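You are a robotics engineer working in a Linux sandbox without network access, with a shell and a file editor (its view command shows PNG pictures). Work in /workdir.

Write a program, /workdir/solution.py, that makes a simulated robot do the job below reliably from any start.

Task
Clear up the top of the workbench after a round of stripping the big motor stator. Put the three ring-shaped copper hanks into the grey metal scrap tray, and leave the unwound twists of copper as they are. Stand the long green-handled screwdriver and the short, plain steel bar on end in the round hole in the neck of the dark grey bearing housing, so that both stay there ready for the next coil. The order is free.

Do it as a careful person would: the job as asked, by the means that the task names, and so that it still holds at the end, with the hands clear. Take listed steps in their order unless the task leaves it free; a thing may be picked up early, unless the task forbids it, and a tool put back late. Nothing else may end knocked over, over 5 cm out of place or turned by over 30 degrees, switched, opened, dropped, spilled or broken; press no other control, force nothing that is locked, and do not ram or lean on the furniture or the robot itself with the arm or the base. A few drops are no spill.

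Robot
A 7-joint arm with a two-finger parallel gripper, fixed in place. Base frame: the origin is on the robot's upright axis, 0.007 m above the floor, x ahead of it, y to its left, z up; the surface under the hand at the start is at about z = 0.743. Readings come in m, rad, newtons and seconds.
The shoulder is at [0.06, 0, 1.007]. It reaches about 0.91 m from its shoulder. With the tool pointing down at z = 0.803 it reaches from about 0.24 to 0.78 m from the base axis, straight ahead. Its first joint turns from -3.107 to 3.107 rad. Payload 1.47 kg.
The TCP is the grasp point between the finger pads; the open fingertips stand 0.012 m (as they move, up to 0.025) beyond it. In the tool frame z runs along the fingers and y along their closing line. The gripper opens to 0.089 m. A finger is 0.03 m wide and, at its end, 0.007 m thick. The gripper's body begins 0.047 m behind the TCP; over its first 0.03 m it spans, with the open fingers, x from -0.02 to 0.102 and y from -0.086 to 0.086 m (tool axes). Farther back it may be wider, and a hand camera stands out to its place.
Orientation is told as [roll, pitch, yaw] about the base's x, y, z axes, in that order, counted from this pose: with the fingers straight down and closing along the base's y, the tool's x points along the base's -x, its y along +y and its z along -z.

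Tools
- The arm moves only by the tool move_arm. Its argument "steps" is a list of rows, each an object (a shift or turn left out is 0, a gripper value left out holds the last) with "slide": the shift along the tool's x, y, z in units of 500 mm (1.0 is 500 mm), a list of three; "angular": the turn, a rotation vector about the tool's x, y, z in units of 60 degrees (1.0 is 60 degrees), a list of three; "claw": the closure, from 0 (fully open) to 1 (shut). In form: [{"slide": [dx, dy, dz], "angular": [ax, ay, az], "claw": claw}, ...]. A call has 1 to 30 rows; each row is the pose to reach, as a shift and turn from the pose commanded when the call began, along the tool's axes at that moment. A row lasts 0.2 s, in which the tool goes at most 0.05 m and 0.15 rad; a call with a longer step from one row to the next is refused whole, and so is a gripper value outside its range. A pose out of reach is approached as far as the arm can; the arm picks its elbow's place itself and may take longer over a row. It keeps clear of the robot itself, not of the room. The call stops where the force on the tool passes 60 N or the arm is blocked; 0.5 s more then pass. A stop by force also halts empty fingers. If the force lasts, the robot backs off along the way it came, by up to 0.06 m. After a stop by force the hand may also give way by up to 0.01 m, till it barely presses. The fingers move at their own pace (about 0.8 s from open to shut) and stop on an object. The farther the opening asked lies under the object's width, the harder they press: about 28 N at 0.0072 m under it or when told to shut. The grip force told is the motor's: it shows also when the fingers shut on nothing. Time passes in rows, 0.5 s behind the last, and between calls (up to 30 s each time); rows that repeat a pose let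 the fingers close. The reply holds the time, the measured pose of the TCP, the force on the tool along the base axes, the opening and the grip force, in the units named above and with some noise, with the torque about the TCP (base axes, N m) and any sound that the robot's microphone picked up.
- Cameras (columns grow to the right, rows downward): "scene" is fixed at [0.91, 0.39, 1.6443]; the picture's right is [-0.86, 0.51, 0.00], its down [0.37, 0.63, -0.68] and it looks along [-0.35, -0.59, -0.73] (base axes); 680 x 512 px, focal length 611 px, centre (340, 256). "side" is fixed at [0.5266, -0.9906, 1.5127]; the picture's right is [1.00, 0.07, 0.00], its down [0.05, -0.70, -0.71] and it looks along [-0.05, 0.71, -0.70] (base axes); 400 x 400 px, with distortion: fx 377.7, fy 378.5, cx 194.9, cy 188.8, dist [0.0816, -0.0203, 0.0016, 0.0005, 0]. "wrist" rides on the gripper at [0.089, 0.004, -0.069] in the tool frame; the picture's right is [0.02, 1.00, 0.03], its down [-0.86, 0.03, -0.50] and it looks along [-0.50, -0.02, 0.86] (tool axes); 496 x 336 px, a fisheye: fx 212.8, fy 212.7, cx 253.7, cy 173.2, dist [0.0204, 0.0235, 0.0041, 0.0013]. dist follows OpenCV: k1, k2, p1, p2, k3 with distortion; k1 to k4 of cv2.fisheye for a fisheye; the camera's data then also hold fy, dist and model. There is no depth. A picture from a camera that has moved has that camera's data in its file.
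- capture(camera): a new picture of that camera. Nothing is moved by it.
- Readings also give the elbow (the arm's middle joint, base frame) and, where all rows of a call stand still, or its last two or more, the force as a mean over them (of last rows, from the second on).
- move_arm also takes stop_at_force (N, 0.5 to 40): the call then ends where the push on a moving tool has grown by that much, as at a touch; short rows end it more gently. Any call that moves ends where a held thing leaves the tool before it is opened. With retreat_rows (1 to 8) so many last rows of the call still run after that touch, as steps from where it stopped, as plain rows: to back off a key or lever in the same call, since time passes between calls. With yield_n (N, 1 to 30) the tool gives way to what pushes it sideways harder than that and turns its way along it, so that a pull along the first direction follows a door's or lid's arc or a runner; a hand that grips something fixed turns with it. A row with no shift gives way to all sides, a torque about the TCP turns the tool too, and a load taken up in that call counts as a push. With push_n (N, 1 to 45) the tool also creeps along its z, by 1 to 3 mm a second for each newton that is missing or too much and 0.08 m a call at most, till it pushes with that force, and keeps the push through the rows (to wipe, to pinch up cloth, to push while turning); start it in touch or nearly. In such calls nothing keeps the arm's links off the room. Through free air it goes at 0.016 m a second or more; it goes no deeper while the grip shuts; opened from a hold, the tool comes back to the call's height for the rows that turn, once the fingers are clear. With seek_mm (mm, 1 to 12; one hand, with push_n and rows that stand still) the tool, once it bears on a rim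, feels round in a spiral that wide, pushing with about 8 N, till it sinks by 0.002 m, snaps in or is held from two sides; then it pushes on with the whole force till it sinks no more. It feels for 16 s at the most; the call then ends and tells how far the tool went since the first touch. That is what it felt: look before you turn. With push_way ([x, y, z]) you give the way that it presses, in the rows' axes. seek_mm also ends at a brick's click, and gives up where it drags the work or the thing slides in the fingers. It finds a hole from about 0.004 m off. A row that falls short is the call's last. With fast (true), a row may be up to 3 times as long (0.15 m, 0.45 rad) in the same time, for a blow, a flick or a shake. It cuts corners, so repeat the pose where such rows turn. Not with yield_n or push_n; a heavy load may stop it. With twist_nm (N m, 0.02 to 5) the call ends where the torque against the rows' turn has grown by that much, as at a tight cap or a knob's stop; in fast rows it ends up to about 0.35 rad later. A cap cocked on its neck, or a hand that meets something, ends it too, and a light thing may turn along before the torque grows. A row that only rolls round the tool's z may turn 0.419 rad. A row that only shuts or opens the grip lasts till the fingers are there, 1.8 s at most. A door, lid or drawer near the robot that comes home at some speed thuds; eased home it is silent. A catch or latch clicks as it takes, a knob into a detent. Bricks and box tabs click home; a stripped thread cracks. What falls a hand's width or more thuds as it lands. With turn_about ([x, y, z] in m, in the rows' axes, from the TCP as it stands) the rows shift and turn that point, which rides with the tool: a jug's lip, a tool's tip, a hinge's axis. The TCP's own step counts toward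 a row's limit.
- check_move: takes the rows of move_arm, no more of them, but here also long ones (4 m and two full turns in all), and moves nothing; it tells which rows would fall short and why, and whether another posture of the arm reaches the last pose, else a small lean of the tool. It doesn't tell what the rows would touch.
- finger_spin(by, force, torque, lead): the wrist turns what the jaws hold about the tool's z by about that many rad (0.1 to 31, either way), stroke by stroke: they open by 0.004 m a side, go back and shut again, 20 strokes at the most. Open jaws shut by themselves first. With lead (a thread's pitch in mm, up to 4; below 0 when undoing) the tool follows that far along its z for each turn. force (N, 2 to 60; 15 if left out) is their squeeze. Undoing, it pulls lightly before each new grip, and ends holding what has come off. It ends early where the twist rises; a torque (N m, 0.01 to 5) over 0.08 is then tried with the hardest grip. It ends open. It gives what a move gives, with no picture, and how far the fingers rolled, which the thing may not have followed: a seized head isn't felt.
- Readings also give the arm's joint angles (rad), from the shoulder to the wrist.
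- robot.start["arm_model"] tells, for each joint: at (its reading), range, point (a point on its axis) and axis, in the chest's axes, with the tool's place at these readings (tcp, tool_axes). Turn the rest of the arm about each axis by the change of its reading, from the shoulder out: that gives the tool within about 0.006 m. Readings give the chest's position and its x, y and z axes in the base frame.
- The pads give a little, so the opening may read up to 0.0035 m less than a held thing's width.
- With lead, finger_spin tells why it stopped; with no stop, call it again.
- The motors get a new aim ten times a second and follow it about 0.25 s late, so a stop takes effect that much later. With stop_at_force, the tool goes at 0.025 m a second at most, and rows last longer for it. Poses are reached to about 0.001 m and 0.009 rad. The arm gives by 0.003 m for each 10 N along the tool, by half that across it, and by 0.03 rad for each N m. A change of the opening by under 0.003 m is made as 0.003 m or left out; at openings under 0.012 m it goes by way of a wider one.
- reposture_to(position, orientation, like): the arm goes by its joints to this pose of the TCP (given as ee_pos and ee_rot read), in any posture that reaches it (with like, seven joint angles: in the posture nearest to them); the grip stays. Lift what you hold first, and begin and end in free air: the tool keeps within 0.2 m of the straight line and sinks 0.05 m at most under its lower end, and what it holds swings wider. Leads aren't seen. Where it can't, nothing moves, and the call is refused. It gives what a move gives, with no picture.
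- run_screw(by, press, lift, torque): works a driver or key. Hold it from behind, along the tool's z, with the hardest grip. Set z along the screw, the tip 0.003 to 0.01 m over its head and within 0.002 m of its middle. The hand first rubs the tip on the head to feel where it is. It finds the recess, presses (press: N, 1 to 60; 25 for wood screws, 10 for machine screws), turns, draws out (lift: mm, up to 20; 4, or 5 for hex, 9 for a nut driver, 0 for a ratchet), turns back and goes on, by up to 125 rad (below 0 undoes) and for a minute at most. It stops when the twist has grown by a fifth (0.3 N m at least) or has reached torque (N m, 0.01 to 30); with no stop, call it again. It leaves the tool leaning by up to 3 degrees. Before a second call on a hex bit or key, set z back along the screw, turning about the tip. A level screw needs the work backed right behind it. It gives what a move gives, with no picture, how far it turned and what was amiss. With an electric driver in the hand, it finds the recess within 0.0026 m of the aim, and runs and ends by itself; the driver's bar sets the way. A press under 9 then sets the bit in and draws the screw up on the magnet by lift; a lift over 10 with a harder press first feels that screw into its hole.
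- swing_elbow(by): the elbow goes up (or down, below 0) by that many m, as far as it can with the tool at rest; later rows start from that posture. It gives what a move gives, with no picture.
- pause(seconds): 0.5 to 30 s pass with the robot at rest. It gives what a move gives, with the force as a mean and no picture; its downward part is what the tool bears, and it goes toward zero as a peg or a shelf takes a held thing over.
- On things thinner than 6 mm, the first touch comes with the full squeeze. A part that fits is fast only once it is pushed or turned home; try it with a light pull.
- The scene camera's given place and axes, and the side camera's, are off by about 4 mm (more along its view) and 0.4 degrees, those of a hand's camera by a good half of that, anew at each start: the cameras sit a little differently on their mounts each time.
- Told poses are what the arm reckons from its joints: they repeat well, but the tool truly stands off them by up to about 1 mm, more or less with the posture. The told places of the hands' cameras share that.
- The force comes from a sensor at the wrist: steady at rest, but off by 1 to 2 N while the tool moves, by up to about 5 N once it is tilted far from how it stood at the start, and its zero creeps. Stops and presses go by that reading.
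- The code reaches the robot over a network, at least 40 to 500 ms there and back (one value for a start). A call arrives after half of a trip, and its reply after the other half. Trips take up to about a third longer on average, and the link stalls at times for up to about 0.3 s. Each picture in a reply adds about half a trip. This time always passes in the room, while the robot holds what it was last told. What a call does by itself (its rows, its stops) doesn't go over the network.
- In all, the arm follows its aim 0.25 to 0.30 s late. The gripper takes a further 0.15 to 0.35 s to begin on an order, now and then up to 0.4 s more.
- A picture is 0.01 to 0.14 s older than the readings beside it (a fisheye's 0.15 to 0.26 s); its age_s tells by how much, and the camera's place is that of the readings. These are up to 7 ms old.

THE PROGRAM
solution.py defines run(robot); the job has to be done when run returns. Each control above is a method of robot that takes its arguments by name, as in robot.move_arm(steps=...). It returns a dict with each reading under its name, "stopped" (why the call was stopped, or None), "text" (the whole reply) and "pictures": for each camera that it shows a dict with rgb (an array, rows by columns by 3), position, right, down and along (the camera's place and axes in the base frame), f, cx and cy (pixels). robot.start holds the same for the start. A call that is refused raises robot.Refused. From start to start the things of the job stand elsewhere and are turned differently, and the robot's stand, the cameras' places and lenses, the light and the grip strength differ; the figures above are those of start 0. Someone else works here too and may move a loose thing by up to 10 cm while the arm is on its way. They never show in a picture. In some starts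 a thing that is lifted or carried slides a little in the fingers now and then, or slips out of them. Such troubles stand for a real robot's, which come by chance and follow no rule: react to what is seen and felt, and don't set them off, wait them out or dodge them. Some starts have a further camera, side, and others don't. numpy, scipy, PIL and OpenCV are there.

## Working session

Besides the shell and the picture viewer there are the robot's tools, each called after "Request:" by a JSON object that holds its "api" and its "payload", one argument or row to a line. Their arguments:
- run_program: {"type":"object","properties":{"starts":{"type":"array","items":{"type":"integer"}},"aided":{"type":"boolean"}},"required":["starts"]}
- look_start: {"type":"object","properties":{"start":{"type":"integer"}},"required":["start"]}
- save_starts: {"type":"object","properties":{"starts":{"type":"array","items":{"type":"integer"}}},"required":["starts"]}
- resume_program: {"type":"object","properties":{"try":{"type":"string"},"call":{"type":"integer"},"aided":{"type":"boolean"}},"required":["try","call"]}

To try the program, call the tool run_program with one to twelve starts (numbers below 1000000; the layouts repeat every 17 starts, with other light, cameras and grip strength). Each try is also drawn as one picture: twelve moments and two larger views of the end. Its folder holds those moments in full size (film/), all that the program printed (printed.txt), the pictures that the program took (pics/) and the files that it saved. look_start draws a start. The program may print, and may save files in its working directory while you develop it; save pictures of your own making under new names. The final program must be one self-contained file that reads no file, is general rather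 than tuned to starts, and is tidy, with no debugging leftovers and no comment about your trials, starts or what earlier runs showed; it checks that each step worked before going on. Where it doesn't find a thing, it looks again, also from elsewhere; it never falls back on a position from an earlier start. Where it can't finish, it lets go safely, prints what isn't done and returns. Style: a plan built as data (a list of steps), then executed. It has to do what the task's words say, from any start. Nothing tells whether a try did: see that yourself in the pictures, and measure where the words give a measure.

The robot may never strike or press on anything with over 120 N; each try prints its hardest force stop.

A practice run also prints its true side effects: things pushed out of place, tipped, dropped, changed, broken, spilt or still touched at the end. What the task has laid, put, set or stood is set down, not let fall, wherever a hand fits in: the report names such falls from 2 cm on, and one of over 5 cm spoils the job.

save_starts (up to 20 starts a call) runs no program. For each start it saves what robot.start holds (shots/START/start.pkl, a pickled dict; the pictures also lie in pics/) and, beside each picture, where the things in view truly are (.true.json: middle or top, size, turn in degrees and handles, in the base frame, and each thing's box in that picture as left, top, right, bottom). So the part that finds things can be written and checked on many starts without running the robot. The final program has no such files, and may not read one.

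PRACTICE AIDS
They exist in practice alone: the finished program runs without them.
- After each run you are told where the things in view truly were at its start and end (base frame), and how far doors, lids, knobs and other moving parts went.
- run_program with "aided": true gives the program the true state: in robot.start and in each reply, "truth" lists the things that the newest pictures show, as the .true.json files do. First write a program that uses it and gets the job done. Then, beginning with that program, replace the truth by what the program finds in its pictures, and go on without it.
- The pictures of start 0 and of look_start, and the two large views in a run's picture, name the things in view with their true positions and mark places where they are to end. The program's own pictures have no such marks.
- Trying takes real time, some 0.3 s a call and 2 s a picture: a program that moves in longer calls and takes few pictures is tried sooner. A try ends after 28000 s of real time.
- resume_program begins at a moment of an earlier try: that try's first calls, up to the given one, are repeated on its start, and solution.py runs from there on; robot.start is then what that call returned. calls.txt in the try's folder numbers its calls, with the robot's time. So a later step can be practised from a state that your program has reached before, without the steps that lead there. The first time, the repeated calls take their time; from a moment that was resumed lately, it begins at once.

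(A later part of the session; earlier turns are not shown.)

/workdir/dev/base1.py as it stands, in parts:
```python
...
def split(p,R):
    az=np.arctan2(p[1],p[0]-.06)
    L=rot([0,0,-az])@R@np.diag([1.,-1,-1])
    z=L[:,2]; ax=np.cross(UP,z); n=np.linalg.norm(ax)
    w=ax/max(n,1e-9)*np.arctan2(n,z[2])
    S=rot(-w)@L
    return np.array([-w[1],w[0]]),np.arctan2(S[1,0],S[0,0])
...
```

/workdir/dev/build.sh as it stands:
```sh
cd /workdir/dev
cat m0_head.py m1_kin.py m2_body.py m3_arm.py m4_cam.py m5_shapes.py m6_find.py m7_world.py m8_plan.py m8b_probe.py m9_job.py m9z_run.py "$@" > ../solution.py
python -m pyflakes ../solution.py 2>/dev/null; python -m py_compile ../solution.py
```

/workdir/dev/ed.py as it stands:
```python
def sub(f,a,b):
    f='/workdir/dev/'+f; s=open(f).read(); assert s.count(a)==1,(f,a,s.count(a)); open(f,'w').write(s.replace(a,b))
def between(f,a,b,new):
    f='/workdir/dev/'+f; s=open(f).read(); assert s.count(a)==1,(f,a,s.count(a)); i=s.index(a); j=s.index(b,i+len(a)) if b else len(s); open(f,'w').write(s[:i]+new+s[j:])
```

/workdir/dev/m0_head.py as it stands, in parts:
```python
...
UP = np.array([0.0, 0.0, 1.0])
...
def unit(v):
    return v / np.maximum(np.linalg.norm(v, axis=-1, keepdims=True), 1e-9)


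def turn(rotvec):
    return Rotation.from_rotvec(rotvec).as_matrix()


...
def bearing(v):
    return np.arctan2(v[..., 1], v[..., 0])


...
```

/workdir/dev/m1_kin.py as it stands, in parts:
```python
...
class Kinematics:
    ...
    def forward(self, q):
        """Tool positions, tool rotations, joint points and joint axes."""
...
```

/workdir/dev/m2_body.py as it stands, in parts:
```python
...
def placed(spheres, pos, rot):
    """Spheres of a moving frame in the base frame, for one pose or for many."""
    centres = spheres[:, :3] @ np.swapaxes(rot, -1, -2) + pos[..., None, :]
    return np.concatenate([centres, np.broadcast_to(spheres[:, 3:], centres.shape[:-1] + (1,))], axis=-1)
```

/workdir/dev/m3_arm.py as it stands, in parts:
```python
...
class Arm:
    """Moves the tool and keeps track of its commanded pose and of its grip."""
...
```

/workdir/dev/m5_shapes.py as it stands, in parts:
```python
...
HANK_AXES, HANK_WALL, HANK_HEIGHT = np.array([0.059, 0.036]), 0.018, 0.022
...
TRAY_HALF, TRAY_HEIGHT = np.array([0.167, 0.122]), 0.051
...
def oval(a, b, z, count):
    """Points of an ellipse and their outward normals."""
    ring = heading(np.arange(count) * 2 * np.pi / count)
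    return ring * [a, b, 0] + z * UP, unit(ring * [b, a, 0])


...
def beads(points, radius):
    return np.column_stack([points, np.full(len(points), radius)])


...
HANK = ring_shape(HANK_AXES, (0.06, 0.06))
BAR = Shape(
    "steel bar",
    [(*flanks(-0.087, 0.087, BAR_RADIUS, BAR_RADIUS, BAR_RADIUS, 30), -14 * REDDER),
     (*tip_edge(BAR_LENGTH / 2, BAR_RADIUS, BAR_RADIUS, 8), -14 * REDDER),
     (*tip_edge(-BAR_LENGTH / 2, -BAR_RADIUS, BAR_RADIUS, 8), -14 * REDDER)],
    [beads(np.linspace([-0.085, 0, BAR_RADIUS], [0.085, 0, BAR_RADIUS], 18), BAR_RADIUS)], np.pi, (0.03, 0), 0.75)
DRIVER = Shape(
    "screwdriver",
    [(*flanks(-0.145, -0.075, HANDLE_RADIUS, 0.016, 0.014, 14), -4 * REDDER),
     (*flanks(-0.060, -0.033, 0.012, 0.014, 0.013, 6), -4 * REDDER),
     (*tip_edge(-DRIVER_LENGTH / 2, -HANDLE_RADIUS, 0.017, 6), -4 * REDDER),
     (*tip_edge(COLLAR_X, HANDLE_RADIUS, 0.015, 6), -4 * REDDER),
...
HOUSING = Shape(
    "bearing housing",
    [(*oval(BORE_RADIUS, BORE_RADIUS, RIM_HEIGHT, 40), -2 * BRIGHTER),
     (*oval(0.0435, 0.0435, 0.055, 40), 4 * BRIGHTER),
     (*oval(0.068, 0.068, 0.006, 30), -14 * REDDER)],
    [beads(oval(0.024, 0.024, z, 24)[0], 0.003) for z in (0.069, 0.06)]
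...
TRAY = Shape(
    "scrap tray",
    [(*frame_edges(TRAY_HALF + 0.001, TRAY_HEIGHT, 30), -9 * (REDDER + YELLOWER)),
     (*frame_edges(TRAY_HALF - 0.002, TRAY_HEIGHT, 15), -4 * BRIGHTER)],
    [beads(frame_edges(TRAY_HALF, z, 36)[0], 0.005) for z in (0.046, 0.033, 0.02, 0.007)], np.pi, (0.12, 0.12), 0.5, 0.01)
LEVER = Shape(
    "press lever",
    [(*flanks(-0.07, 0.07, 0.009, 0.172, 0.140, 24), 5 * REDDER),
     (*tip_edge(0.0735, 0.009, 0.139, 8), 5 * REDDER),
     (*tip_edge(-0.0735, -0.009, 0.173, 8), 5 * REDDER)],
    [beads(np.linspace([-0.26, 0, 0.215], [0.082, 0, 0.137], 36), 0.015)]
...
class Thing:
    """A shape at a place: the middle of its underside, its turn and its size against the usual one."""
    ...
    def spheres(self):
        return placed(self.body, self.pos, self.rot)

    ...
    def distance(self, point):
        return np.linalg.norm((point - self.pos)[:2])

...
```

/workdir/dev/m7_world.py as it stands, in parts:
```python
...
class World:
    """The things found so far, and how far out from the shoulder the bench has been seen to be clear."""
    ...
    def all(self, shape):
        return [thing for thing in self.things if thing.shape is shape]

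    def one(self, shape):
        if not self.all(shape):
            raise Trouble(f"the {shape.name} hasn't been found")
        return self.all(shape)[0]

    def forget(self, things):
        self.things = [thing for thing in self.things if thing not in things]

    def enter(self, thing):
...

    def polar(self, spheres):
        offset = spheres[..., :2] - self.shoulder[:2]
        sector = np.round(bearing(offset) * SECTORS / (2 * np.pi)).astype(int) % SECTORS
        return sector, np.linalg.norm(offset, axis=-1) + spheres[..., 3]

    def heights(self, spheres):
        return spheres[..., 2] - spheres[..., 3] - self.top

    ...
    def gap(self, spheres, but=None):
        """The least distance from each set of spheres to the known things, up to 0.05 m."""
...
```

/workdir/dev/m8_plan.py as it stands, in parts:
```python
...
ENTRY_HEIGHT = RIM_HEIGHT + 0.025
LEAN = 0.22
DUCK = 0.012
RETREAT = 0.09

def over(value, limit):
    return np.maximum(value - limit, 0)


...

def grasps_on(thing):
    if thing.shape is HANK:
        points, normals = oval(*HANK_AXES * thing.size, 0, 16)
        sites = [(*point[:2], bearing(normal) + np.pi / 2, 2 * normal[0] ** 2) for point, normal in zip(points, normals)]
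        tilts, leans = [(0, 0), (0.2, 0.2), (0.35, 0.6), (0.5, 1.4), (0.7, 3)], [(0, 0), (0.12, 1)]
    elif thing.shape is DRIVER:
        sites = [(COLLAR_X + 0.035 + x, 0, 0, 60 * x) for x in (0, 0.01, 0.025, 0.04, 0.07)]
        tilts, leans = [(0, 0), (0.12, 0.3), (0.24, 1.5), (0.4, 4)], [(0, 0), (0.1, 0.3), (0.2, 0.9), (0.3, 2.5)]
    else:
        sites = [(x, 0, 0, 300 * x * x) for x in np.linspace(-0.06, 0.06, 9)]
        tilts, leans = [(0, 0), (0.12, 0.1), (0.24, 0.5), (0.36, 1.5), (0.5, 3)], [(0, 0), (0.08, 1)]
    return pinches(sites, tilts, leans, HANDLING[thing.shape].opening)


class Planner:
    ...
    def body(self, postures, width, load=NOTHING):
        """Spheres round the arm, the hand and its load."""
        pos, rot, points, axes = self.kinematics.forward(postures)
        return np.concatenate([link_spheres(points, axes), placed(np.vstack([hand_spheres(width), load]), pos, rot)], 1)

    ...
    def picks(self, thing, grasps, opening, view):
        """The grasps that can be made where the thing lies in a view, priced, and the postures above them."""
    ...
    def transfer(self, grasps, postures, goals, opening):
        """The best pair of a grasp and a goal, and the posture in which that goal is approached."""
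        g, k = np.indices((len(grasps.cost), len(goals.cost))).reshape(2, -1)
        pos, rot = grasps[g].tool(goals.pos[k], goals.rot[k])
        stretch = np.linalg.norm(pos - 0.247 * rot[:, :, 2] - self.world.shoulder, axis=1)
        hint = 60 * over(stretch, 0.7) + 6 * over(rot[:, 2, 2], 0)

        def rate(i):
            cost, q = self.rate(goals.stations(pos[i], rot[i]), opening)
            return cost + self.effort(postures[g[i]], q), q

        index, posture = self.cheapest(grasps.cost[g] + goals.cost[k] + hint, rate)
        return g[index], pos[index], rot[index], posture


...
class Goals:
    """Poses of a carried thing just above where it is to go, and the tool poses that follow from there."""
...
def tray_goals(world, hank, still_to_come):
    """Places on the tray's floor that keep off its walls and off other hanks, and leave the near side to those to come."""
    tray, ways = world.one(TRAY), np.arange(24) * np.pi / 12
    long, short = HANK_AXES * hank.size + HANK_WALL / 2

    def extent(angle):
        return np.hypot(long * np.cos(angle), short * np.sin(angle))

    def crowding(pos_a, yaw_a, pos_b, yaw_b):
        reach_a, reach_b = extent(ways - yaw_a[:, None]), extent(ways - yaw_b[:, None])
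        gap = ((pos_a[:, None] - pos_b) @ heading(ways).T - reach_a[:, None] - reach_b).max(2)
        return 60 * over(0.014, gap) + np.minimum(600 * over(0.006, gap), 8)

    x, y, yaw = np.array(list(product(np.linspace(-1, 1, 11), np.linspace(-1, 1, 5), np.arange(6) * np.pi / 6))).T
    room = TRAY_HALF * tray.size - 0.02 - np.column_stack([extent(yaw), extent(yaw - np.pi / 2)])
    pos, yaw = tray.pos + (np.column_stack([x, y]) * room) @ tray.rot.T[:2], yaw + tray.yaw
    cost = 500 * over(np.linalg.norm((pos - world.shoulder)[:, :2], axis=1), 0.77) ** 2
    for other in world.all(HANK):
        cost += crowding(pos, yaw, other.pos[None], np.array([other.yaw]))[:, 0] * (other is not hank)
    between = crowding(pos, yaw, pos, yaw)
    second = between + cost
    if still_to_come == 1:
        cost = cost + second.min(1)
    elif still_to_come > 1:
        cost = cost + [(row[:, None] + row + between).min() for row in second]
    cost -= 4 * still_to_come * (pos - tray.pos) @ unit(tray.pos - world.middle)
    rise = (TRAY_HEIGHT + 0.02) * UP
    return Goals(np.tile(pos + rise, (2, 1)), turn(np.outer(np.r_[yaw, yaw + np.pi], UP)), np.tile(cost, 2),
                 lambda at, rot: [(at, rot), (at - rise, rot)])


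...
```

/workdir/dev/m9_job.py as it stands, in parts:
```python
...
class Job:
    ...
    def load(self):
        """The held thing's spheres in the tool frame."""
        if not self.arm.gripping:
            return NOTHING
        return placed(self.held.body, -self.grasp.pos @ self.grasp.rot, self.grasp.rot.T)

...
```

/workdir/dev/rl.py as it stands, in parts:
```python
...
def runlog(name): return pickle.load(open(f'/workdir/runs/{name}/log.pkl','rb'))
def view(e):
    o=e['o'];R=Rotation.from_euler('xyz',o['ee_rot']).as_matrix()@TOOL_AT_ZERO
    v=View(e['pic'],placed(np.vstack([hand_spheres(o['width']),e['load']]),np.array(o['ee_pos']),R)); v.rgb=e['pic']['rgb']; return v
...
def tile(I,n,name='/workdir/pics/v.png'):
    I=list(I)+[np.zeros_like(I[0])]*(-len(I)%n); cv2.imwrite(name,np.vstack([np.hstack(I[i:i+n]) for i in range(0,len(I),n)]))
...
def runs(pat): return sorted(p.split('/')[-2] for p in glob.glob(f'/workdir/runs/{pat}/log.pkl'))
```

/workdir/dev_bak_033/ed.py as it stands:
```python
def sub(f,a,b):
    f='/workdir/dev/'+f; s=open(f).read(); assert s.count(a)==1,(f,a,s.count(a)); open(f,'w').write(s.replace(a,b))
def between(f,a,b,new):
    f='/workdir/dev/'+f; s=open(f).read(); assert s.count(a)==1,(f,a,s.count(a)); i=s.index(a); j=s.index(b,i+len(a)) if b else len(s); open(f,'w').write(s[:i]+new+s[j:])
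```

```bash
cd /workdir/dev; mkdir -p v2 && cp m*.py v2/; python3 - <<'EOF'
from ed import *
# grasps
sub('m8_plan.py', '''def grasps_on(thing):
    if thing.shape is HANK:
        points, normals = oval(*HANK_AXES * thing.size, 0, 16)
        sites = [(*point[:2], bearing(normal) + np.pi / 2, 2 * normal[0] ** 2) for point, normal in zip(points, normals)]
        tilts, leans = [(0, 0), (0.2, 0.2), (0.35, 0.6), (0.5, 1.4), (0.7, 3)], [(0, 0), (0.12, 1)]
''', '''def grasps_on(thing):
    """A hank's weight has the least leverage at the middle of a long side, and upright fingers reach the deepest."""
    if thing.shape is HANK:
        points, normals = oval(*HANK_AXES * thing.size, 0, 12)
        sites = np.column_stack([points[:, :2], bearing(normals) + np.pi / 2, 5 * (np.abs(normals[:, 0]) > 0.1)])
        tilts, leans = [(0, 0), (0.1, 0.2), (0.2, 0.7), (0.35, 7), (0.6, 10)], [(0, 0), (0.1, 2)]
''')
sub('m8_plan.py', '''        hint = 60 * over(stretch, 0.7) + 6 * over(rot[:, 2, 2], 0)
''', '''        hint = 60 * over(stretch, 0.7) + 2000 * over(stretch, 0.725) + 6 * over(rot[:, 2, 2], 0)
''')
sub('m8_plan.py', '''    """Places on the tray's floor that keep off its walls and off other hanks, and leave the near side to those to come."""
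''', '''    """Places on the tray's floor that keep off its walls and off other hanks, and leave the near side to those to come.

    To reach farther, a hank may be set down a little aslant, its near edge first.
    """
''')
sub('m8_plan.py', "    cost = 500 * over(np.linalg.norm((pos - world.shoulder)[:, :2], axis=1), 0.77) ** 2\n",
 "    outward = (pos - world.shoulder) * [1, 1, 0]\n    cost = 30000 * over(np.linalg.norm(outward, axis=1), 0.76) ** 3\n")
sub('m8_plan.py', '''    rise = (TRAY_HEIGHT + 0.02) * UP
    return Goals(np.tile(pos + rise, (2, 1)), turn(np.outer(np.r_[yaw, yaw + np.pi], UP)), np.tile(cost, 2),
                 lambda at, rot: [(at, rot), (at - rise, rot)])
''', '''    place, flip, aslant = np.array(list(product(np.argsort(cost)[:200], (0, 1), (0, 1)))).T
    rot = turn(SLANT * aslant[:, None] * unit(np.cross(outward[place], UP))) @ turn(np.outer(yaw[place] + np.pi * flip, UP))
    sunk, rise = world.heights(placed(hank.body, pos[place], rot)).min(1), (TRAY_HEIGHT + 0.03) * UP
    return Goals(pos[place] - np.outer(sunk, UP) + rise, rot, cost[place] + 1.5 * aslant,
                 lambda at, rot: [(at, rot), (at - rise, rot)])
''')
sub('m8_plan.py', "LEAN = 0.22\n", "LEAN = 0.22\nSLANT = 0.2\n")
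sub('m7_world.py', '''    def polar(self, spheres):''', '''    def room_beside(self, thing):
        """How much room there is along the freer side of a thing, in whole centimetres."""
        sides = thing.pos + 0.02 * UP + np.outer((1, -1), thing.rot[:, 1]) * (thing.body[:, 1].max() + 0.035)
        return round(100 * self.gap(beads(sides, 0)[:, None], thing).max())

    def polar(self, spheres):''')
EOF
cat > hp.py <<'EOF'
from rl import *
import time
seen=set()
for r in runs('03[89]*')+runs('03[0-7]*'):
    n=int(r.split('start')[1])%17
    if n in seen: continue
    L=runlog(r); E=[e for e in L if (e['step'] or '').startswith('1 of')]
    if not E: continue
    seen.add(n); e=E[0]
    st=pickle.load(open(f'/workdir/shots/{n}/start.pkl','rb'))
    class R: start=st
    arm=Arm(R); w=World(arm.kinematics.shoulder); w.top=e['top']; P=Planner(arm,w)
    SH={s.name:s for s in (HANK,BAR,DRIVER,HOUSING,TRAY,LEVER)}
    for nm,p,y,s in e['things']: w.enter(Thing(SH[nm],p,y,s,1))
    w.middle=np.mean([h.pos for h in w.all(HANK)],0); todo=w.all(HANK); v=view(L[0]); out=[]; t0=time.time(); laid=[]
    stray_copper=lambda *a: np.zeros((0,3))
    for k in range(3):
        h=min(todo,key=lambda t:(-w.room_beside(t),t.distance(w.one(TRAY).pos))); todo.remove(h)
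        G,Q=P.picks(h,grasps_on(h),0.054,v); goals=tray_goals(w,h,2-k)
        i,pos,rot,q=P.transfer(G,Q,goals,0.054); g=G[i]; arm.reading=dict(st,**{'joint angles':q})
        R_=rot@g.rot.T; c=pos-R_@g.pos; new=Thing(HANK,np.array([*c[:2],w.top]),bearing(R_[:,0]),h.size)
        s=g.pos+0.015*g.rot[:,2]; gap=min([cKDTree(o.spheres[:,:3]).query(new.spheres[:,:3])[0].min()-0.02 for o in laid],default=0.099)
        out.append('r%d s%2.0f t%.2f c%4.1f sl%.1f d%.2f q3 %.2f gap%3.0f'%(w.room_beside(h),np.degrees(np.arctan2(abs(s[1])/.036,abs(s[0])/.059)),np.arccos(-g.rot[2,2].clip(-1,1)),g.cost,np.arccos(min(R_[2,2],1)),new.distance(w.shoulder),q[3],gap*1000))
        w.forget([h]); w.things.append(new); laid.append(new)
    print('%2d'%n,' | '.join(out),'%.1fs'%(time.time()-t0))
q=np.array([[0,0.8,0,a,0,1,0] for a in (0.4,0.5,0.6,0.7,0.8)]); p,r=arm.kinematics.forward(q)[:2]; print(np.linalg.norm(p-0.247*r[:,:,2]-w.shoulder,axis=1))
EOF
python3 hp.py
```

```text
 1 r5 s90 t0.10 c 0.3 sl0.0 d0.70 q3 1.00 gap 99 | r5 s90 t0.20 c 1.7 sl0.2 d0.79 q3 0.89 gap  9 | r3 s90 t0.20 c 1.2 sl0.2 d0.79 q3 0.85 gap 10 1.5s
 2 r5 s90 t0.10 c 0.2 sl0.0 d0.70 q3 0.96 gap 99 | r5 s90 t0.20 c 0.7 sl0.2 d0.78 q3 0.96 gap 11 | r3 s90 t0.20 c 1.3 sl0.2 d0.79 q3 1.02 gap  8 1.5s
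 3 r5 s90 t0.20 c 0.7 sl0.2 d0.78 q3 1.04 gap 99 | r5 s90 t0.20 c 4.1 sl0.2 d0.79 q3 0.91 gap-16 | r5 s90 t0.22 c 2.7 sl0.2 d0.80 q3 0.75 gap 10 1.5s
 4 r5 s90 t0.10 c 0.6 sl0.2 d0.77 q3 0.83 gap 99 | r5 s90 t0.20 c 0.7 sl0.2 d0.79 q3 0.94 gap-15 | r4 s90 t0.22 c 3.0 sl0.2 d0.80 q3 0.75 gap 10 1.5s
 5 r5 s90 t0.10 c 0.2 sl0.0 d0.70 q3 1.08 gap 99 | r5 s90 t0.20 c 1.0 sl0.2 d0.81 q3 0.63 gap 14 | r5 s30 t0.20 c 6.5 sl0.2 d0.78 q3 0.82 gap 16 1.7s
 6 r5 s90 t0.10 c 0.2 sl0.2 d0.78 q3 0.94 gap 99 | r5 s90 t0.10 c 0.2 sl0.2 d0.78 q3 0.95 gap-19 | r3 s90 t0.22 c 3.3 sl0.2 d0.79 q3 0.82 gap  3 1.6s
 7 r5 s90 t0.20 c 0.9 sl0.0 d0.76 q3 0.95 gap 99 | r5 s90 t0.10 c 0.8 sl0.0 d0.68 q3 1.44 gap 20 | r5 s90 t0.10 c 0.4 sl0.0 d0.60 q3 1.78 gap 10 1.5s
 8 r5 s90 t0.00 c 0.0 sl0.0 d0.67 q3 0.93 gap 99 | r5 s90 t0.10 c 3.2 sl0.2 d0.78 q3 1.00 gap 17 | r5 s90 t0.10 c 0.2 sl0.2 d0.78 q3 0.95 gap 11 1.5s
 9 r5 s90 t0.10 c 0.3 sl0.0 d0.73 q3 1.06 gap 99 | r4 s90 t0.10 c 1.0 sl0.0 d0.62 q3 1.18 gap 13 | r3 s90 t0.10 c 0.6 sl0.0 d0.72 q3 1.07 gap  7 1.6s
10 r5 s90 t0.10 c 0.2 sl0.0 d0.72 q3 0.82 gap 99 | r4 s90 t0.20 c 0.8 sl0.2 d0.80 q3 0.79 gap  3 | r3 s90 t0.20 c 0.9 sl0.2 d0.80 q3 0.62 gap  7 1.4s
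11 r5 s90 t0.10 c 0.2 sl0.0 d0.71 q3 0.86 gap 99 | r5 s90 t0.20 c 1.0 sl0.2 d0.80 q3 0.69 gap 16 | r4 s90 t0.20 c 0.7 sl0.2 d0.79 q3 0.72 gap  5 1.4s
12 r5 s90 t0.00 c 0.0 sl0.0 d0.68 q3 0.97 gap 99 | r4 s90 t0.00 c 0.2 sl0.2 d0.78 q3 1.01 gap 19 | r2 s90 t0.10 c 2.4 sl0.2 d0.75 q3 0.94 gap  7 1.6s
13 r5 s90 t0.10 c 0.2 sl0.0 d0.73 q3 1.03 gap 99 | r5 s90 t0.00 c 2.9 sl0.0 d0.65 q3 1.10 gap 14 | r2 s90 t0.20 c 1.2 sl0.0 d0.74 q3 1.08 gap  6 1.5s
14 r5 s90 t0.20 c 0.7 sl0.0 d0.69 q3 1.04 gap 99 | r5 s90 t0.20 c 1.1 sl0.2 d0.80 q3 0.96 gap 13 | r4 s 0 t0.22 c11.7 sl0.2 d0.77 q3 0.89 gap  6 1.7s
15 r5 s90 t0.20 c 0.7 sl0.2 d0.80 q3 0.97 gap 99 | r4 s90 t0.10 c 0.2 sl0.2 d0.72 q3 0.92 gap  5 | r4 s90 t0.20 c 0.7 sl0.2 d0.81 q3 0.78 gap  4 1.5s
16 r5 s90 t0.10 c 0.4 sl0.0 d0.74 q3 0.97 gap 99 | r5 s90 t0.00 c 0.7 sl0.0 d0.63 q3 1.20 gap 27 | r4 s90 t0.20 c 0.8 sl0.0 d0.75 q3 0.95 gap 16 1.6s
 0 r5 s90 t0.10 c 0.2 sl0.0 d0.68 q3 0.94 gap 99 | r5 s90 t0.10 c 0.6 sl0.2 d0.78 q3 0.92 gap 12 | r4 s90 t0.10 c 0.2 sl0.2 d0.79 q3 0.93 gap  3 1.7s
[0.721 0.721 0.719 0.716 0.711]
```

```bash
cd /workdir/dev; wc -l m*.py; cat m9_job.py m9z_run.py
```

```text
   42 m0_head.py
   50 m1_kin.py
   37 m2_body.py
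  115 m3_arm.py
   52 m4_cam.py
  177 m5_shapes.py
  150 m6_find.py
   76 m7_world.py
  271 m8_plan.py
   83 m8b_probe.py
  364 m9_job.py
   66 m9z_run.py
 1483 total

# ---------------------------------------------------------------- the work

class Job:
    def __init__(self, robot):
        self.arm = Arm(robot)
        self.world = World(self.arm.kinematics.shoulder)
        self.planner = Planner(self.arm, self.world)
        self.held, self.grasp, self.balks = None, None, 0
        self.doubted, self.fumbled, self.laid, self.in_vain = [], [], [], []
        self.searched = defaultdict(lambda: deque(maxlen=1))
        pictures = robot.start["pictures"]
        self.fixed_cameras = [camera for camera in pictures if camera != "wrist"]
        self.views = [self.view_of(picture) for picture in pictures.values()]
        wrist = self.view_of(pictures["wrist"])
        self.mount = (wrist.position - self.arm.pos) @ self.arm.rot, wrist.axes @ self.arm.rot

    # ---- moving and looking

    @property
    def load(self):
        """The held thing's spheres in the tool frame."""
        if not self.arm.gripping:
            return NOTHING
        return placed(self.held.body, -self.grasp.pos @ self.grasp.rot, self.grasp.rot.T)

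    def on_bench(self, point):
        return np.array([*point[:2], self.world.top])

    def travel(self, pos, rot, posture):
        self.arm.glide(self.planner.route(posture, self.load), pos, rot)
        if self.arm.reading["elbow"][2] < self.arm.kinematics.forward(posture[None])[2][0, 3, 2] - 0.02:
            self.arm.raise_elbow()

    def view_of(self, picture):
        return View(picture, placed(np.vstack([hand_spheres(self.arm.width), self.load]), *self.arm.measured()))

    def snap(self, camera="wrist"):
        self.views = self.views[-3:] + [self.view_of(self.arm.picture(camera))]
        return self.views[-1]

    def look(self, target, distance, used, slant=0.0):
        pos, rot, posture = self.planner.viewpoint(self.mount, target, distance, slant, self.load, used)
        used.append(pos + rot @ self.mount[0])
        self.travel(pos, rot, posture)
        return self.snap()

    def sightings(self, shape, view, middle, half, lenience=0.0):
        """Things of a shape in a view. The bar has no green handle, and the lever points toward the work."""
        found = detect(shape, view, self.on_bench(middle), half)
        if shape is BAR:
            line = np.linspace([-0.14, 0, BAR_RADIUS], [0.14, 0, BAR_RADIUS], 40)[None]
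            found = [bar for bar in found if (view.sample(line @ bar.rot.T + bar.pos) @ REDDER < -0.3).sum() < 2]
        if shape is LEVER:
            backward = [lever.rot[:, 0] @ (self.world.middle - lever.pos) < 0 for lever in found]
            found = [fit(replace(lever, yaw=lever.yaw + np.pi * flip), view) for lever, flip in zip(found, backward)]
        return [thing for thing in found if thing.score > shape.needed - lenience]

    def keep_up(self, view, but):
        """Follow the other loose things in a view that are no longer where they were."""
        for old in [thing for shape in (HOUSING, DRIVER, BAR, HANK) for thing in self.world.all(shape) if thing is not but]:
            if old.seen_in(view) < 0.9 or old.distance(view.position) > 0.35 or self.world.in_tray(old):
                continue
            others = [thing for thing in self.world.all(old.shape) if thing is not old]
            found = [thing for thing in self.sightings(old.shape, view, old.pos, 0.12)
                     if all(thing.distance(other.pos) > 0.03 for other in others)]
            if found and found[0].distance(old.pos) > 0.015:
                self.world.forget([old])
                self.world.enter(found[0])

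    def searches(self):
        """Sets of views to search in: the latest ones, the fixed cameras, then the wrist's from along the bench."""
        yield list(self.views)
        yield [self.snap(camera) for camera in self.fixed_cameras]
        outward = (self.world.middle - self.world.shoulder) * [1, 1, 0]
        for side in (0, -0.2, -0.4, 0.2, 0.4):
            target = self.on_bench(self.world.shoulder + turn(side / np.linalg.norm(outward) * UP) @ outward)
            with suppress(NoWay):
                yield [self.look(target, SURVEY_DISTANCE, self.searched[side])]

    def leads(self, shape, wanted):
        """Places to look for a thing: where it was, then what wider and wider searches turn up."""
        yield from sorted(filter(wanted, self.world.all(shape)), key=lambda thing: thing.distance(self.arm.pos))
        lenience = 0.25 if shape is LEVER else 0.12
        for views in self.searches():
            found = [thing for view in views for thing in self.sightings(shape, view, self.world.middle, 0.5, lenience)
                     if wanted(thing)]
            for _ in range(2):
                if found:
                    lead = max(found, key=lambda thing: thing.score)
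                    found = [thing for thing in found if thing.distance(lead.pos) > 0.1]
                    yield lead

    def confirm(self, lead, wanted, used):
        """The thing at or near a lead, from a picture aimed at it; None if there is none."""
        shape = lead.shape
        for _ in range(3):
            view = self.look(lead.pos + shape.points[:, 2].mean() * UP, VIEW_DISTANCE[shape], used)
            found = self.sightings(shape, view, lead.pos, 0.15)
            if shape is HANK:
                found = distinct(found + propped_hanks(view, self.on_bench(lead.pos)))
                found.sort(key=lambda hank: hank.distance(lead.pos))
                self.world.forget([lead])
            thing = next(filter(wanted, found), None)
            if thing is None:
                break
            self.world.enter(thing)
            self.keep_up(view, thing)
            if thing.distance(lead.pos) < 0.05:
                return thing
            lead, used = thing, []
        return None

    def locate(self, shape, wanted=lambda thing: True):
        used = []
        for lead in self.leads(shape, wanted):
            with suppress(NoWay):
                if thing := self.confirm(lead, wanted, used):
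                    return thing
        raise Missing(f"the {shape.name} wasn't found")

    # ---- the bench

    def find_hanks(self):
        """A first idea of where the work lies, from any camera; the wrist looks round if none shows it."""
        start = self.arm.joints
        for swing in (0, 0.4, -0.4, 0.8, -0.8):
            if swing:
                postures = np.linspace(self.arm.joints, start + swing * np.eye(7)[0], 12)
                self.arm.glide(postures, *(part[0] for part in self.arm.kinematics.forward(postures[-1:])[:2]))
                self.views = [self.snap(camera) for camera in ("wrist", *self.fixed_cameras)]
            ahead = self.world.shoulder + [0.3, 0, 0]
            found = [hank for view in self.views for hank in self.sightings(HANK, view, ahead, 0.8, 0.1)]
            hanks = [hank for hank in distinct(main_cluster(found))[:HANKS] if hank.score > HANK.needed]
            if len(hanks) > 1:
                return hanks
        raise Trouble("no hanks were found")

    def survey(self):
        """Find the work and look it over from above."""
        self.world = self.planner.world = World(self.world.shoulder)
        for hank in self.find_hanks():
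            self.world.enter(hank)
        self.arm.raise_elbow()
        middle = np.mean([hank.pos for hank in self.world.all(HANK)], 0)
        view = self.look(middle, SURVEY_DISTANCE, [])
        hanks = main_cluster(self.sightings(HANK, view, middle, 0.4))[:HANKS]
        if len(hanks) < 2:
            raise Trouble("the hanks weren't seen from above")
        self.world.things, self.world.middle = [], np.mean([hank.pos for hank in hanks], 0)
        others = [thing for shape in (HOUSING, DRIVER, BAR) for thing in self.sightings(shape, view, middle, 0.35)[:1]]
        for thing in hanks + others:
            self.world.enter(thing)

    def feel_bench(self):
        """Touch the bench inside a hank to learn its height."""
        self.arm.open_to(0.014)
        hank = self.locate(HANK)
        self.world.enter(hank := replace(hank, pos=self.on_bench(hank.pos)))
        pokes = pinches([(0, 0, way, 0) for way in np.arange(6) * np.pi / 6], [(0, 0), (0.2, 1), (0.4, 2)], [(0, 0)], 0.014)
        grasps, postures = self.planner.picks(hank, pokes, 0.014, self.views[-1])
        index, posture = self.planner.cheapest(
            grasps.cost, lambda i: (self.planner.effort(self.arm.joints, postures[i]), postures[i]))
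        self.approach(hank, grasps[index], posture)
        level = self.arm.pos[2] - HOVER - 0.001
        touched = self.arm.shift(-UP * (HOVER + 0.03), 0.002, 3)
        rise = self.arm.pos[2] - level
        self.arm.shift(UP * HOVER)
        if not touched or rise > 0.02 or self.locate(HANK).distance(hank.pos) > 0.012:
            raise Trouble("the bench wasn't felt where it should be")
        self.world.top += rise
        self.world.things = [replace(thing, pos=self.on_bench(thing.pos)) for thing in self.world.things]
        self.world.middle = self.on_bench(self.world.middle)

    def find_lever(self):
        """The press stands beside the work, not behind it; its lever juts out over the bench and has to be kept clear of."""
        middle, shoulder = self.world.middle, self.world.shoulder
        farthest = np.linalg.norm((middle - shoulder)[:2]) + 0.15
        self.locate(LEVER, lambda lever: lever.distance(middle) > 0.2 and lever.distance(shoulder) < farthest)

    # ---- taking and letting go

    def approach(self, thing, grasp, posture):
        """Hover over a grasp and make sure that the thing is still there, unless a second look has just found it there."""
        pos, rot = grasp.tool(thing.pos, thing.rot)
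        self.travel(pos + HOVER * thing.up, rot, posture)
        view = self.snap()
        along, across = unit(rot.T[:2] * [1, 1, 0])
        again = max((fit(replace(thing, pos=thing.pos + step * along), view) for step in (0, 0.035, -0.035)),
                    key=lambda other: other.score - 2 * other.distance(thing.pos))
        shift, seen = again.pos - thing.pos, thing.seen_in(view)
        moved = again.score < 0.35 * seen or abs(shift @ across) > 0.012 or abs(shift @ along) > 0.016
        if moved and seen > 0.25 and all(thing.distance(place) > 0.01 for place in self.doubted):
            self.doubted.append(thing.pos)
            raise Trouble(f"the {thing.shape.name} isn't where it was")

    def take(self, thing, goals):
        """Pick a thing up by a grasp that also suits one of the goals."""
        handling = HANDLING[thing.shape]
        grasps, postures = self.planner.picks(thing, grasps_on(thing), handling.opening, self.views[-1])
        for place in self.fumbled:
            grasps.cost += np.linalg.norm(grasps.tool(thing.pos, thing.rot)[0] - place, axis=1) < 0.025
        index = self.planner.transfer(grasps, postures, goals, handling.opening)[0]
        self.arm.open_to(handling.opening)
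        self.approach(thing, grasps[index], postures[index])
        place = self.arm.pos - HOVER * thing.up
        rise = self.arm.lower(HOVER, 0.006, 3, thing.up)
        self.arm.shift(0.0012 * UP)
        if rise < handling.widths[1]:
            self.arm.open_to(0)
        if not (rise < handling.widths[1] and handling.widths[0] < self.arm.width < handling.widths[1]):
            self.fumbled.append(place)
            self.arm.open_to(handling.opening)
            self.arm.shift(place + HOVER * thing.up - self.arm.pos)
            raise Trouble(f"the fingers didn't close on the {thing.shape.name}")
        self.held, self.arm.least_width = thing, 0.7 * handling.widths[0]
        self.grasp = replace(grasps[index], pos=grasps.pos[index] + max(rise, 0) * UP)
        self.world.forget([thing])
        self.arm.shift(HOVER * UP, 0.008)

    def carry(self, goals):
        opening = HANDLING[self.held.shape].opening
        self.travel(*self.planner.transfer(self.grasp[None], self.arm.joints[None], goals, opening)[1:])

    def held_place(self):
        rot = self.arm.rot @ self.grasp.rot.T
        return Thing(self.held.shape, self.on_bench(self.arm.pos - rot @ self.grasp.pos), bearing(rot[:, 0]), self.held.size)

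    def let_go(self, rise):
        """Note where the held thing lies now, open and rise."""
        self.world.things.append(self.held_place())
        opening, self.held = HANDLING[self.held.shape].opening, None
        self.arm.open_to(opening)
        self.arm.shift(rise * UP, 0.01)

    def put_back(self):
        """Lay the held thing down where it came from, or else right below the hand."""
        with suppress(NoWay):
            self.carry(bench_goals(self.held))
        self.arm.lower(self.world.heights(placed(self.load, self.arm.pos, self.arm.rot)).min(), 0.03, 4)
        self.let_go(HOVER)

    def recover(self, patience=1):
        """Take a thing that has slipped out to lie under the hand, and put back one that keeps failing to go in."""
        self.balks = self.balks + 1 if self.arm.gripping else 0
        if self.balks > patience:
            self.balks = 0
            self.put_back()
        elif self.held and not self.arm.gripping:
            self.let_go(0.03)

    # ---- hanks

    def stowed(self, hank):
        """Whether a hank lies where one was laid in the tray; one that merely fell in is to be laid anew."""
        return any(np.linalg.norm(hank.pos - place) < 0.025 for place in self.laid)

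    def unstowed(self, hank):
        near = hank.distance(self.world.middle) < 0.4 or hank.distance(self.world.one(TRAY).pos) < 0.2
        return near and not self.stowed(hank)

    def look_at_tray(self):
        """Find the tray again; a view that hides part of its rim doesn't overrule a slightly different earlier one."""
        known, tray = self.world.all(TRAY), self.locate(TRAY)
        for old in known:
            if old.seen_in(self.views[-1]) < 0.92 and old.distance(tray.pos) < 0.025:
                self.world.enter(old)

    def next_hank(self):
        """A hank to be taken; one that doesn't lie flat is measured from more sides."""
        hank = self.locate(HANK, self.unstowed)
        if hank.pos[2] > self.world.top:
            views, used = self.views[-1:], [self.views[-1].position]
            for _ in range(2):
                with suppress(NoWay):
                    views.append(self.look(hank.pos, VIEW_DISTANCE[HANK], used, 0.5))
            self.world.forget([hank])
            hank = hank_in_space(hank, views)
            self.world.things.append(hank)
        return hank

    def stow_hank(self, count):
        if self.arm.gripping:
            self.look_at_tray()
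        else:
            hank = self.next_hank()
            self.take(hank, tray_goals(self.world, hank, HANKS - count))
        self.carry(tray_goals(self.world, self.held, HANKS - count))
        tray, above = self.world.one(TRAY), self.arm.pos[2]
        lying = [hank for hank in self.world.all(HANK) if hank.distance(self.held_place().pos) < 0.18]
        met_wall = False
        for nudges in range(4):
            rise = self.arm.lower(TRAY_HEIGHT + 0.017, 0, 4)
            on_wall, middle = rise > HANK_HEIGHT + 0.01, self.held_place().pos
            if not on_wall and (rise < 0.01 or not lying or met_wall or nudges > 1):
                self.laid.append(middle)
                return self.let_go(above - self.arm.pos[2])
            met_wall = met_wall or on_wall
            way = tray.pos - middle if on_wall else middle - min(lying, key=lambda hank: hank.distance(middle)).pos
            self.arm.shift((above - self.arm.pos[2]) * UP, 0.01)
            self.arm.shift(0.012 * unit(way))
        raise Trouble("the hank didn't go down into the tray")

    def hanks_stowed(self, count):
        """Look whether so many hanks lie in the tray where they were laid, in sight or under another."""
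        self.look_at_tray()
        view, expected = self.views[-1], list(filter(self.stowed, self.world.all(HANK)))
        seen = [hank for hank in (fit(hank, view) for hank in expected) if hank.score > 0.42]
        seen = distinct([*seen, *filter(self.world.in_tray, self.sightings(HANK, view, self.world.one(TRAY).pos, 0.2))])
        explained = [min(expected, key=lambda old: old.distance(hank.pos), default=None) for hank in seen]
        covered = [old for old in expected if old not in explained and any(old.distance(hank.pos) < 0.07 for hank in seen)]
        self.world.forget(expected + list(filter(self.world.in_tray, self.world.all(HANK))))
        self.world.things += seen + covered
        return sum(map(self.stowed, seen + covered)) >= count

    # ---- rods

    def stand_rod(self, shape):
        self.locate(HOUSING)
        if not self.arm.gripping:
            rod = self.locate(shape)
            self.world.standing.pop(shape, None)
            self.take(rod, bore_goals(self.world, rod))
        bore = self.world.one(HOUSING).pos
        self.carry(bore_goals(self.world, self.held))
        ends = np.outer((0.5, -0.5), [HANDLING[shape].length, 0, 0]) + LYING_TIP_HEIGHT * UP
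        probe = Probe(self.arm, min((ends - self.grasp.pos) @ self.grasp.rot, key=lambda end: self.arm.rot[2] @ end), bore)
        try:
            if shape is DRIVER:
                probe.seat_blade()
            else:
                probe.seat_bar(self.world.lean_of(DRIVER))
        except Trouble:
            probe.withdraw()
            raise
        self.held = None
        self.arm.open_to(0.02)
        if shape is DRIVER:
            self.arm.shift(-DUCK * UP, 0.002)  # so that the handle can't rest on the fingers
        self.arm.open_to(0.045)
        ways = bearing(probe.ahead) + np.linspace(-1, 1, 40) * (1 if shape is DRIVER else np.pi)
        self.world.standing[shape] = rod_spheres(shape, *resting_poses(shape, bore, ways))
        self.arm.shift(-RETREAT * probe.ahead, 0.006)

    def rod_stands(self, shape):
        """Look whether the rod rises out of the bore, and note how it leans.

        The bar shows only from the side, and not from where the screwdriver is in line with it.
        """
        bore, standing = self.world.one(HOUSING).pos, self.world.standing
        in_line = [bore + 0.36 * UP + way * self.world.lean_of(DRIVER) for way in (0.18, -0.18) if shape is BAR]
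        for slant in (0.7, 0.7, 0.7) if shape is BAR else (0, 0.4, 0.7):
            with suppress(NoWay):
                view = self.look(bore + 0.15 * UP, 0.28, in_line + self.in_vain, slant)
                view.hide(np.vstack([NOTHING] + [standing[rod] for rod in standing if rod is not shape]))
                score, spheres = standing_rod(shape, view, bore)
                if score > 0.6:
                    standing[shape], self.in_vain = spheres, []
                    return True
                self.in_vain.append(view.position)
        return False

    def clear_hand(self):
        self.travel(*self.planner.viewpoint(self.mount, self.world.middle, SURVEY_DISTANCE, 0, self.load, []))


# ---------------------------------------------------------------- the plan

@dataclass(frozen=True)
class Step:
    """What is to be brought about and how. The act raises Trouble where it goes wrong; the check looks at its result."""
    aim: str
    act: Callable
    args: tuple = ()
    check: Callable = None
    attempts: int = 6
    check_first: bool = False


def hank_step(count):
    return Step(f"{count} of {HANKS} hanks in the tray", Job.stow_hank, (count,), Job.hanks_stowed)


def rod_step(shape):
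    return Step(f"the {shape.name} standing in the housing", Job.stand_rod, (shape,), Job.rod_stands)


GOALS = [hank_step(HANKS), rod_step(DRIVER), rod_step(BAR)]
PLAN = [
    Step("the work found", Job.survey, attempts=3),
    Step("the bench felt", Job.feel_bench),
    Step(f"the {LEVER.name} found", Job.find_lever, attempts=2),
    *[Step(f"the {shape.name} found", Job.locate, (shape,), attempts=2) for shape in (HOUSING, DRIVER, BAR, TRAY)],
    *[hank_step(count) for count in range(1, HANKS)],
    *GOALS,
    *[replace(goal, check_first=True) for goal in GOALS],
    Step("the hand clear", Job.clear_hand, attempts=2),
]


def attempt(job, step):
    """Act and check. A thing that lies nowhere may be in its place already, which the check will tell."""
    job.recover()
    with suppress(Missing if step.check else ()):
        step.act(job, *step.args)
    return step.check is None or step.check(job, *step.args)


def execute(job, step, errors):
    """Try a step until its result is seen; if it never is, lay down what the hand holds."""
    for count in range(step.attempts):
        try:
            if step.check(job, *step.args) if step.check_first and not count else attempt(job, step):
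                return True
            print(f"{step.aim}: not seen")
        except errors as trouble:
            print(f"{step.aim}: {trouble}")
    with suppress(*errors):
        job.recover(patience=0)
    return False


def run(robot):
    job, reached = Job(robot), {}
    for step in PLAN:
        reached[step.aim] = execute(job, step, (Trouble, robot.Refused))
        if job.world.middle is None:
            break
    missing = [step.aim for step in (*GOALS, PLAN[-1]) if not reached.get(step.aim)]
    print("Not done: " + "; ".join(missing) if missing else "All done.")
```

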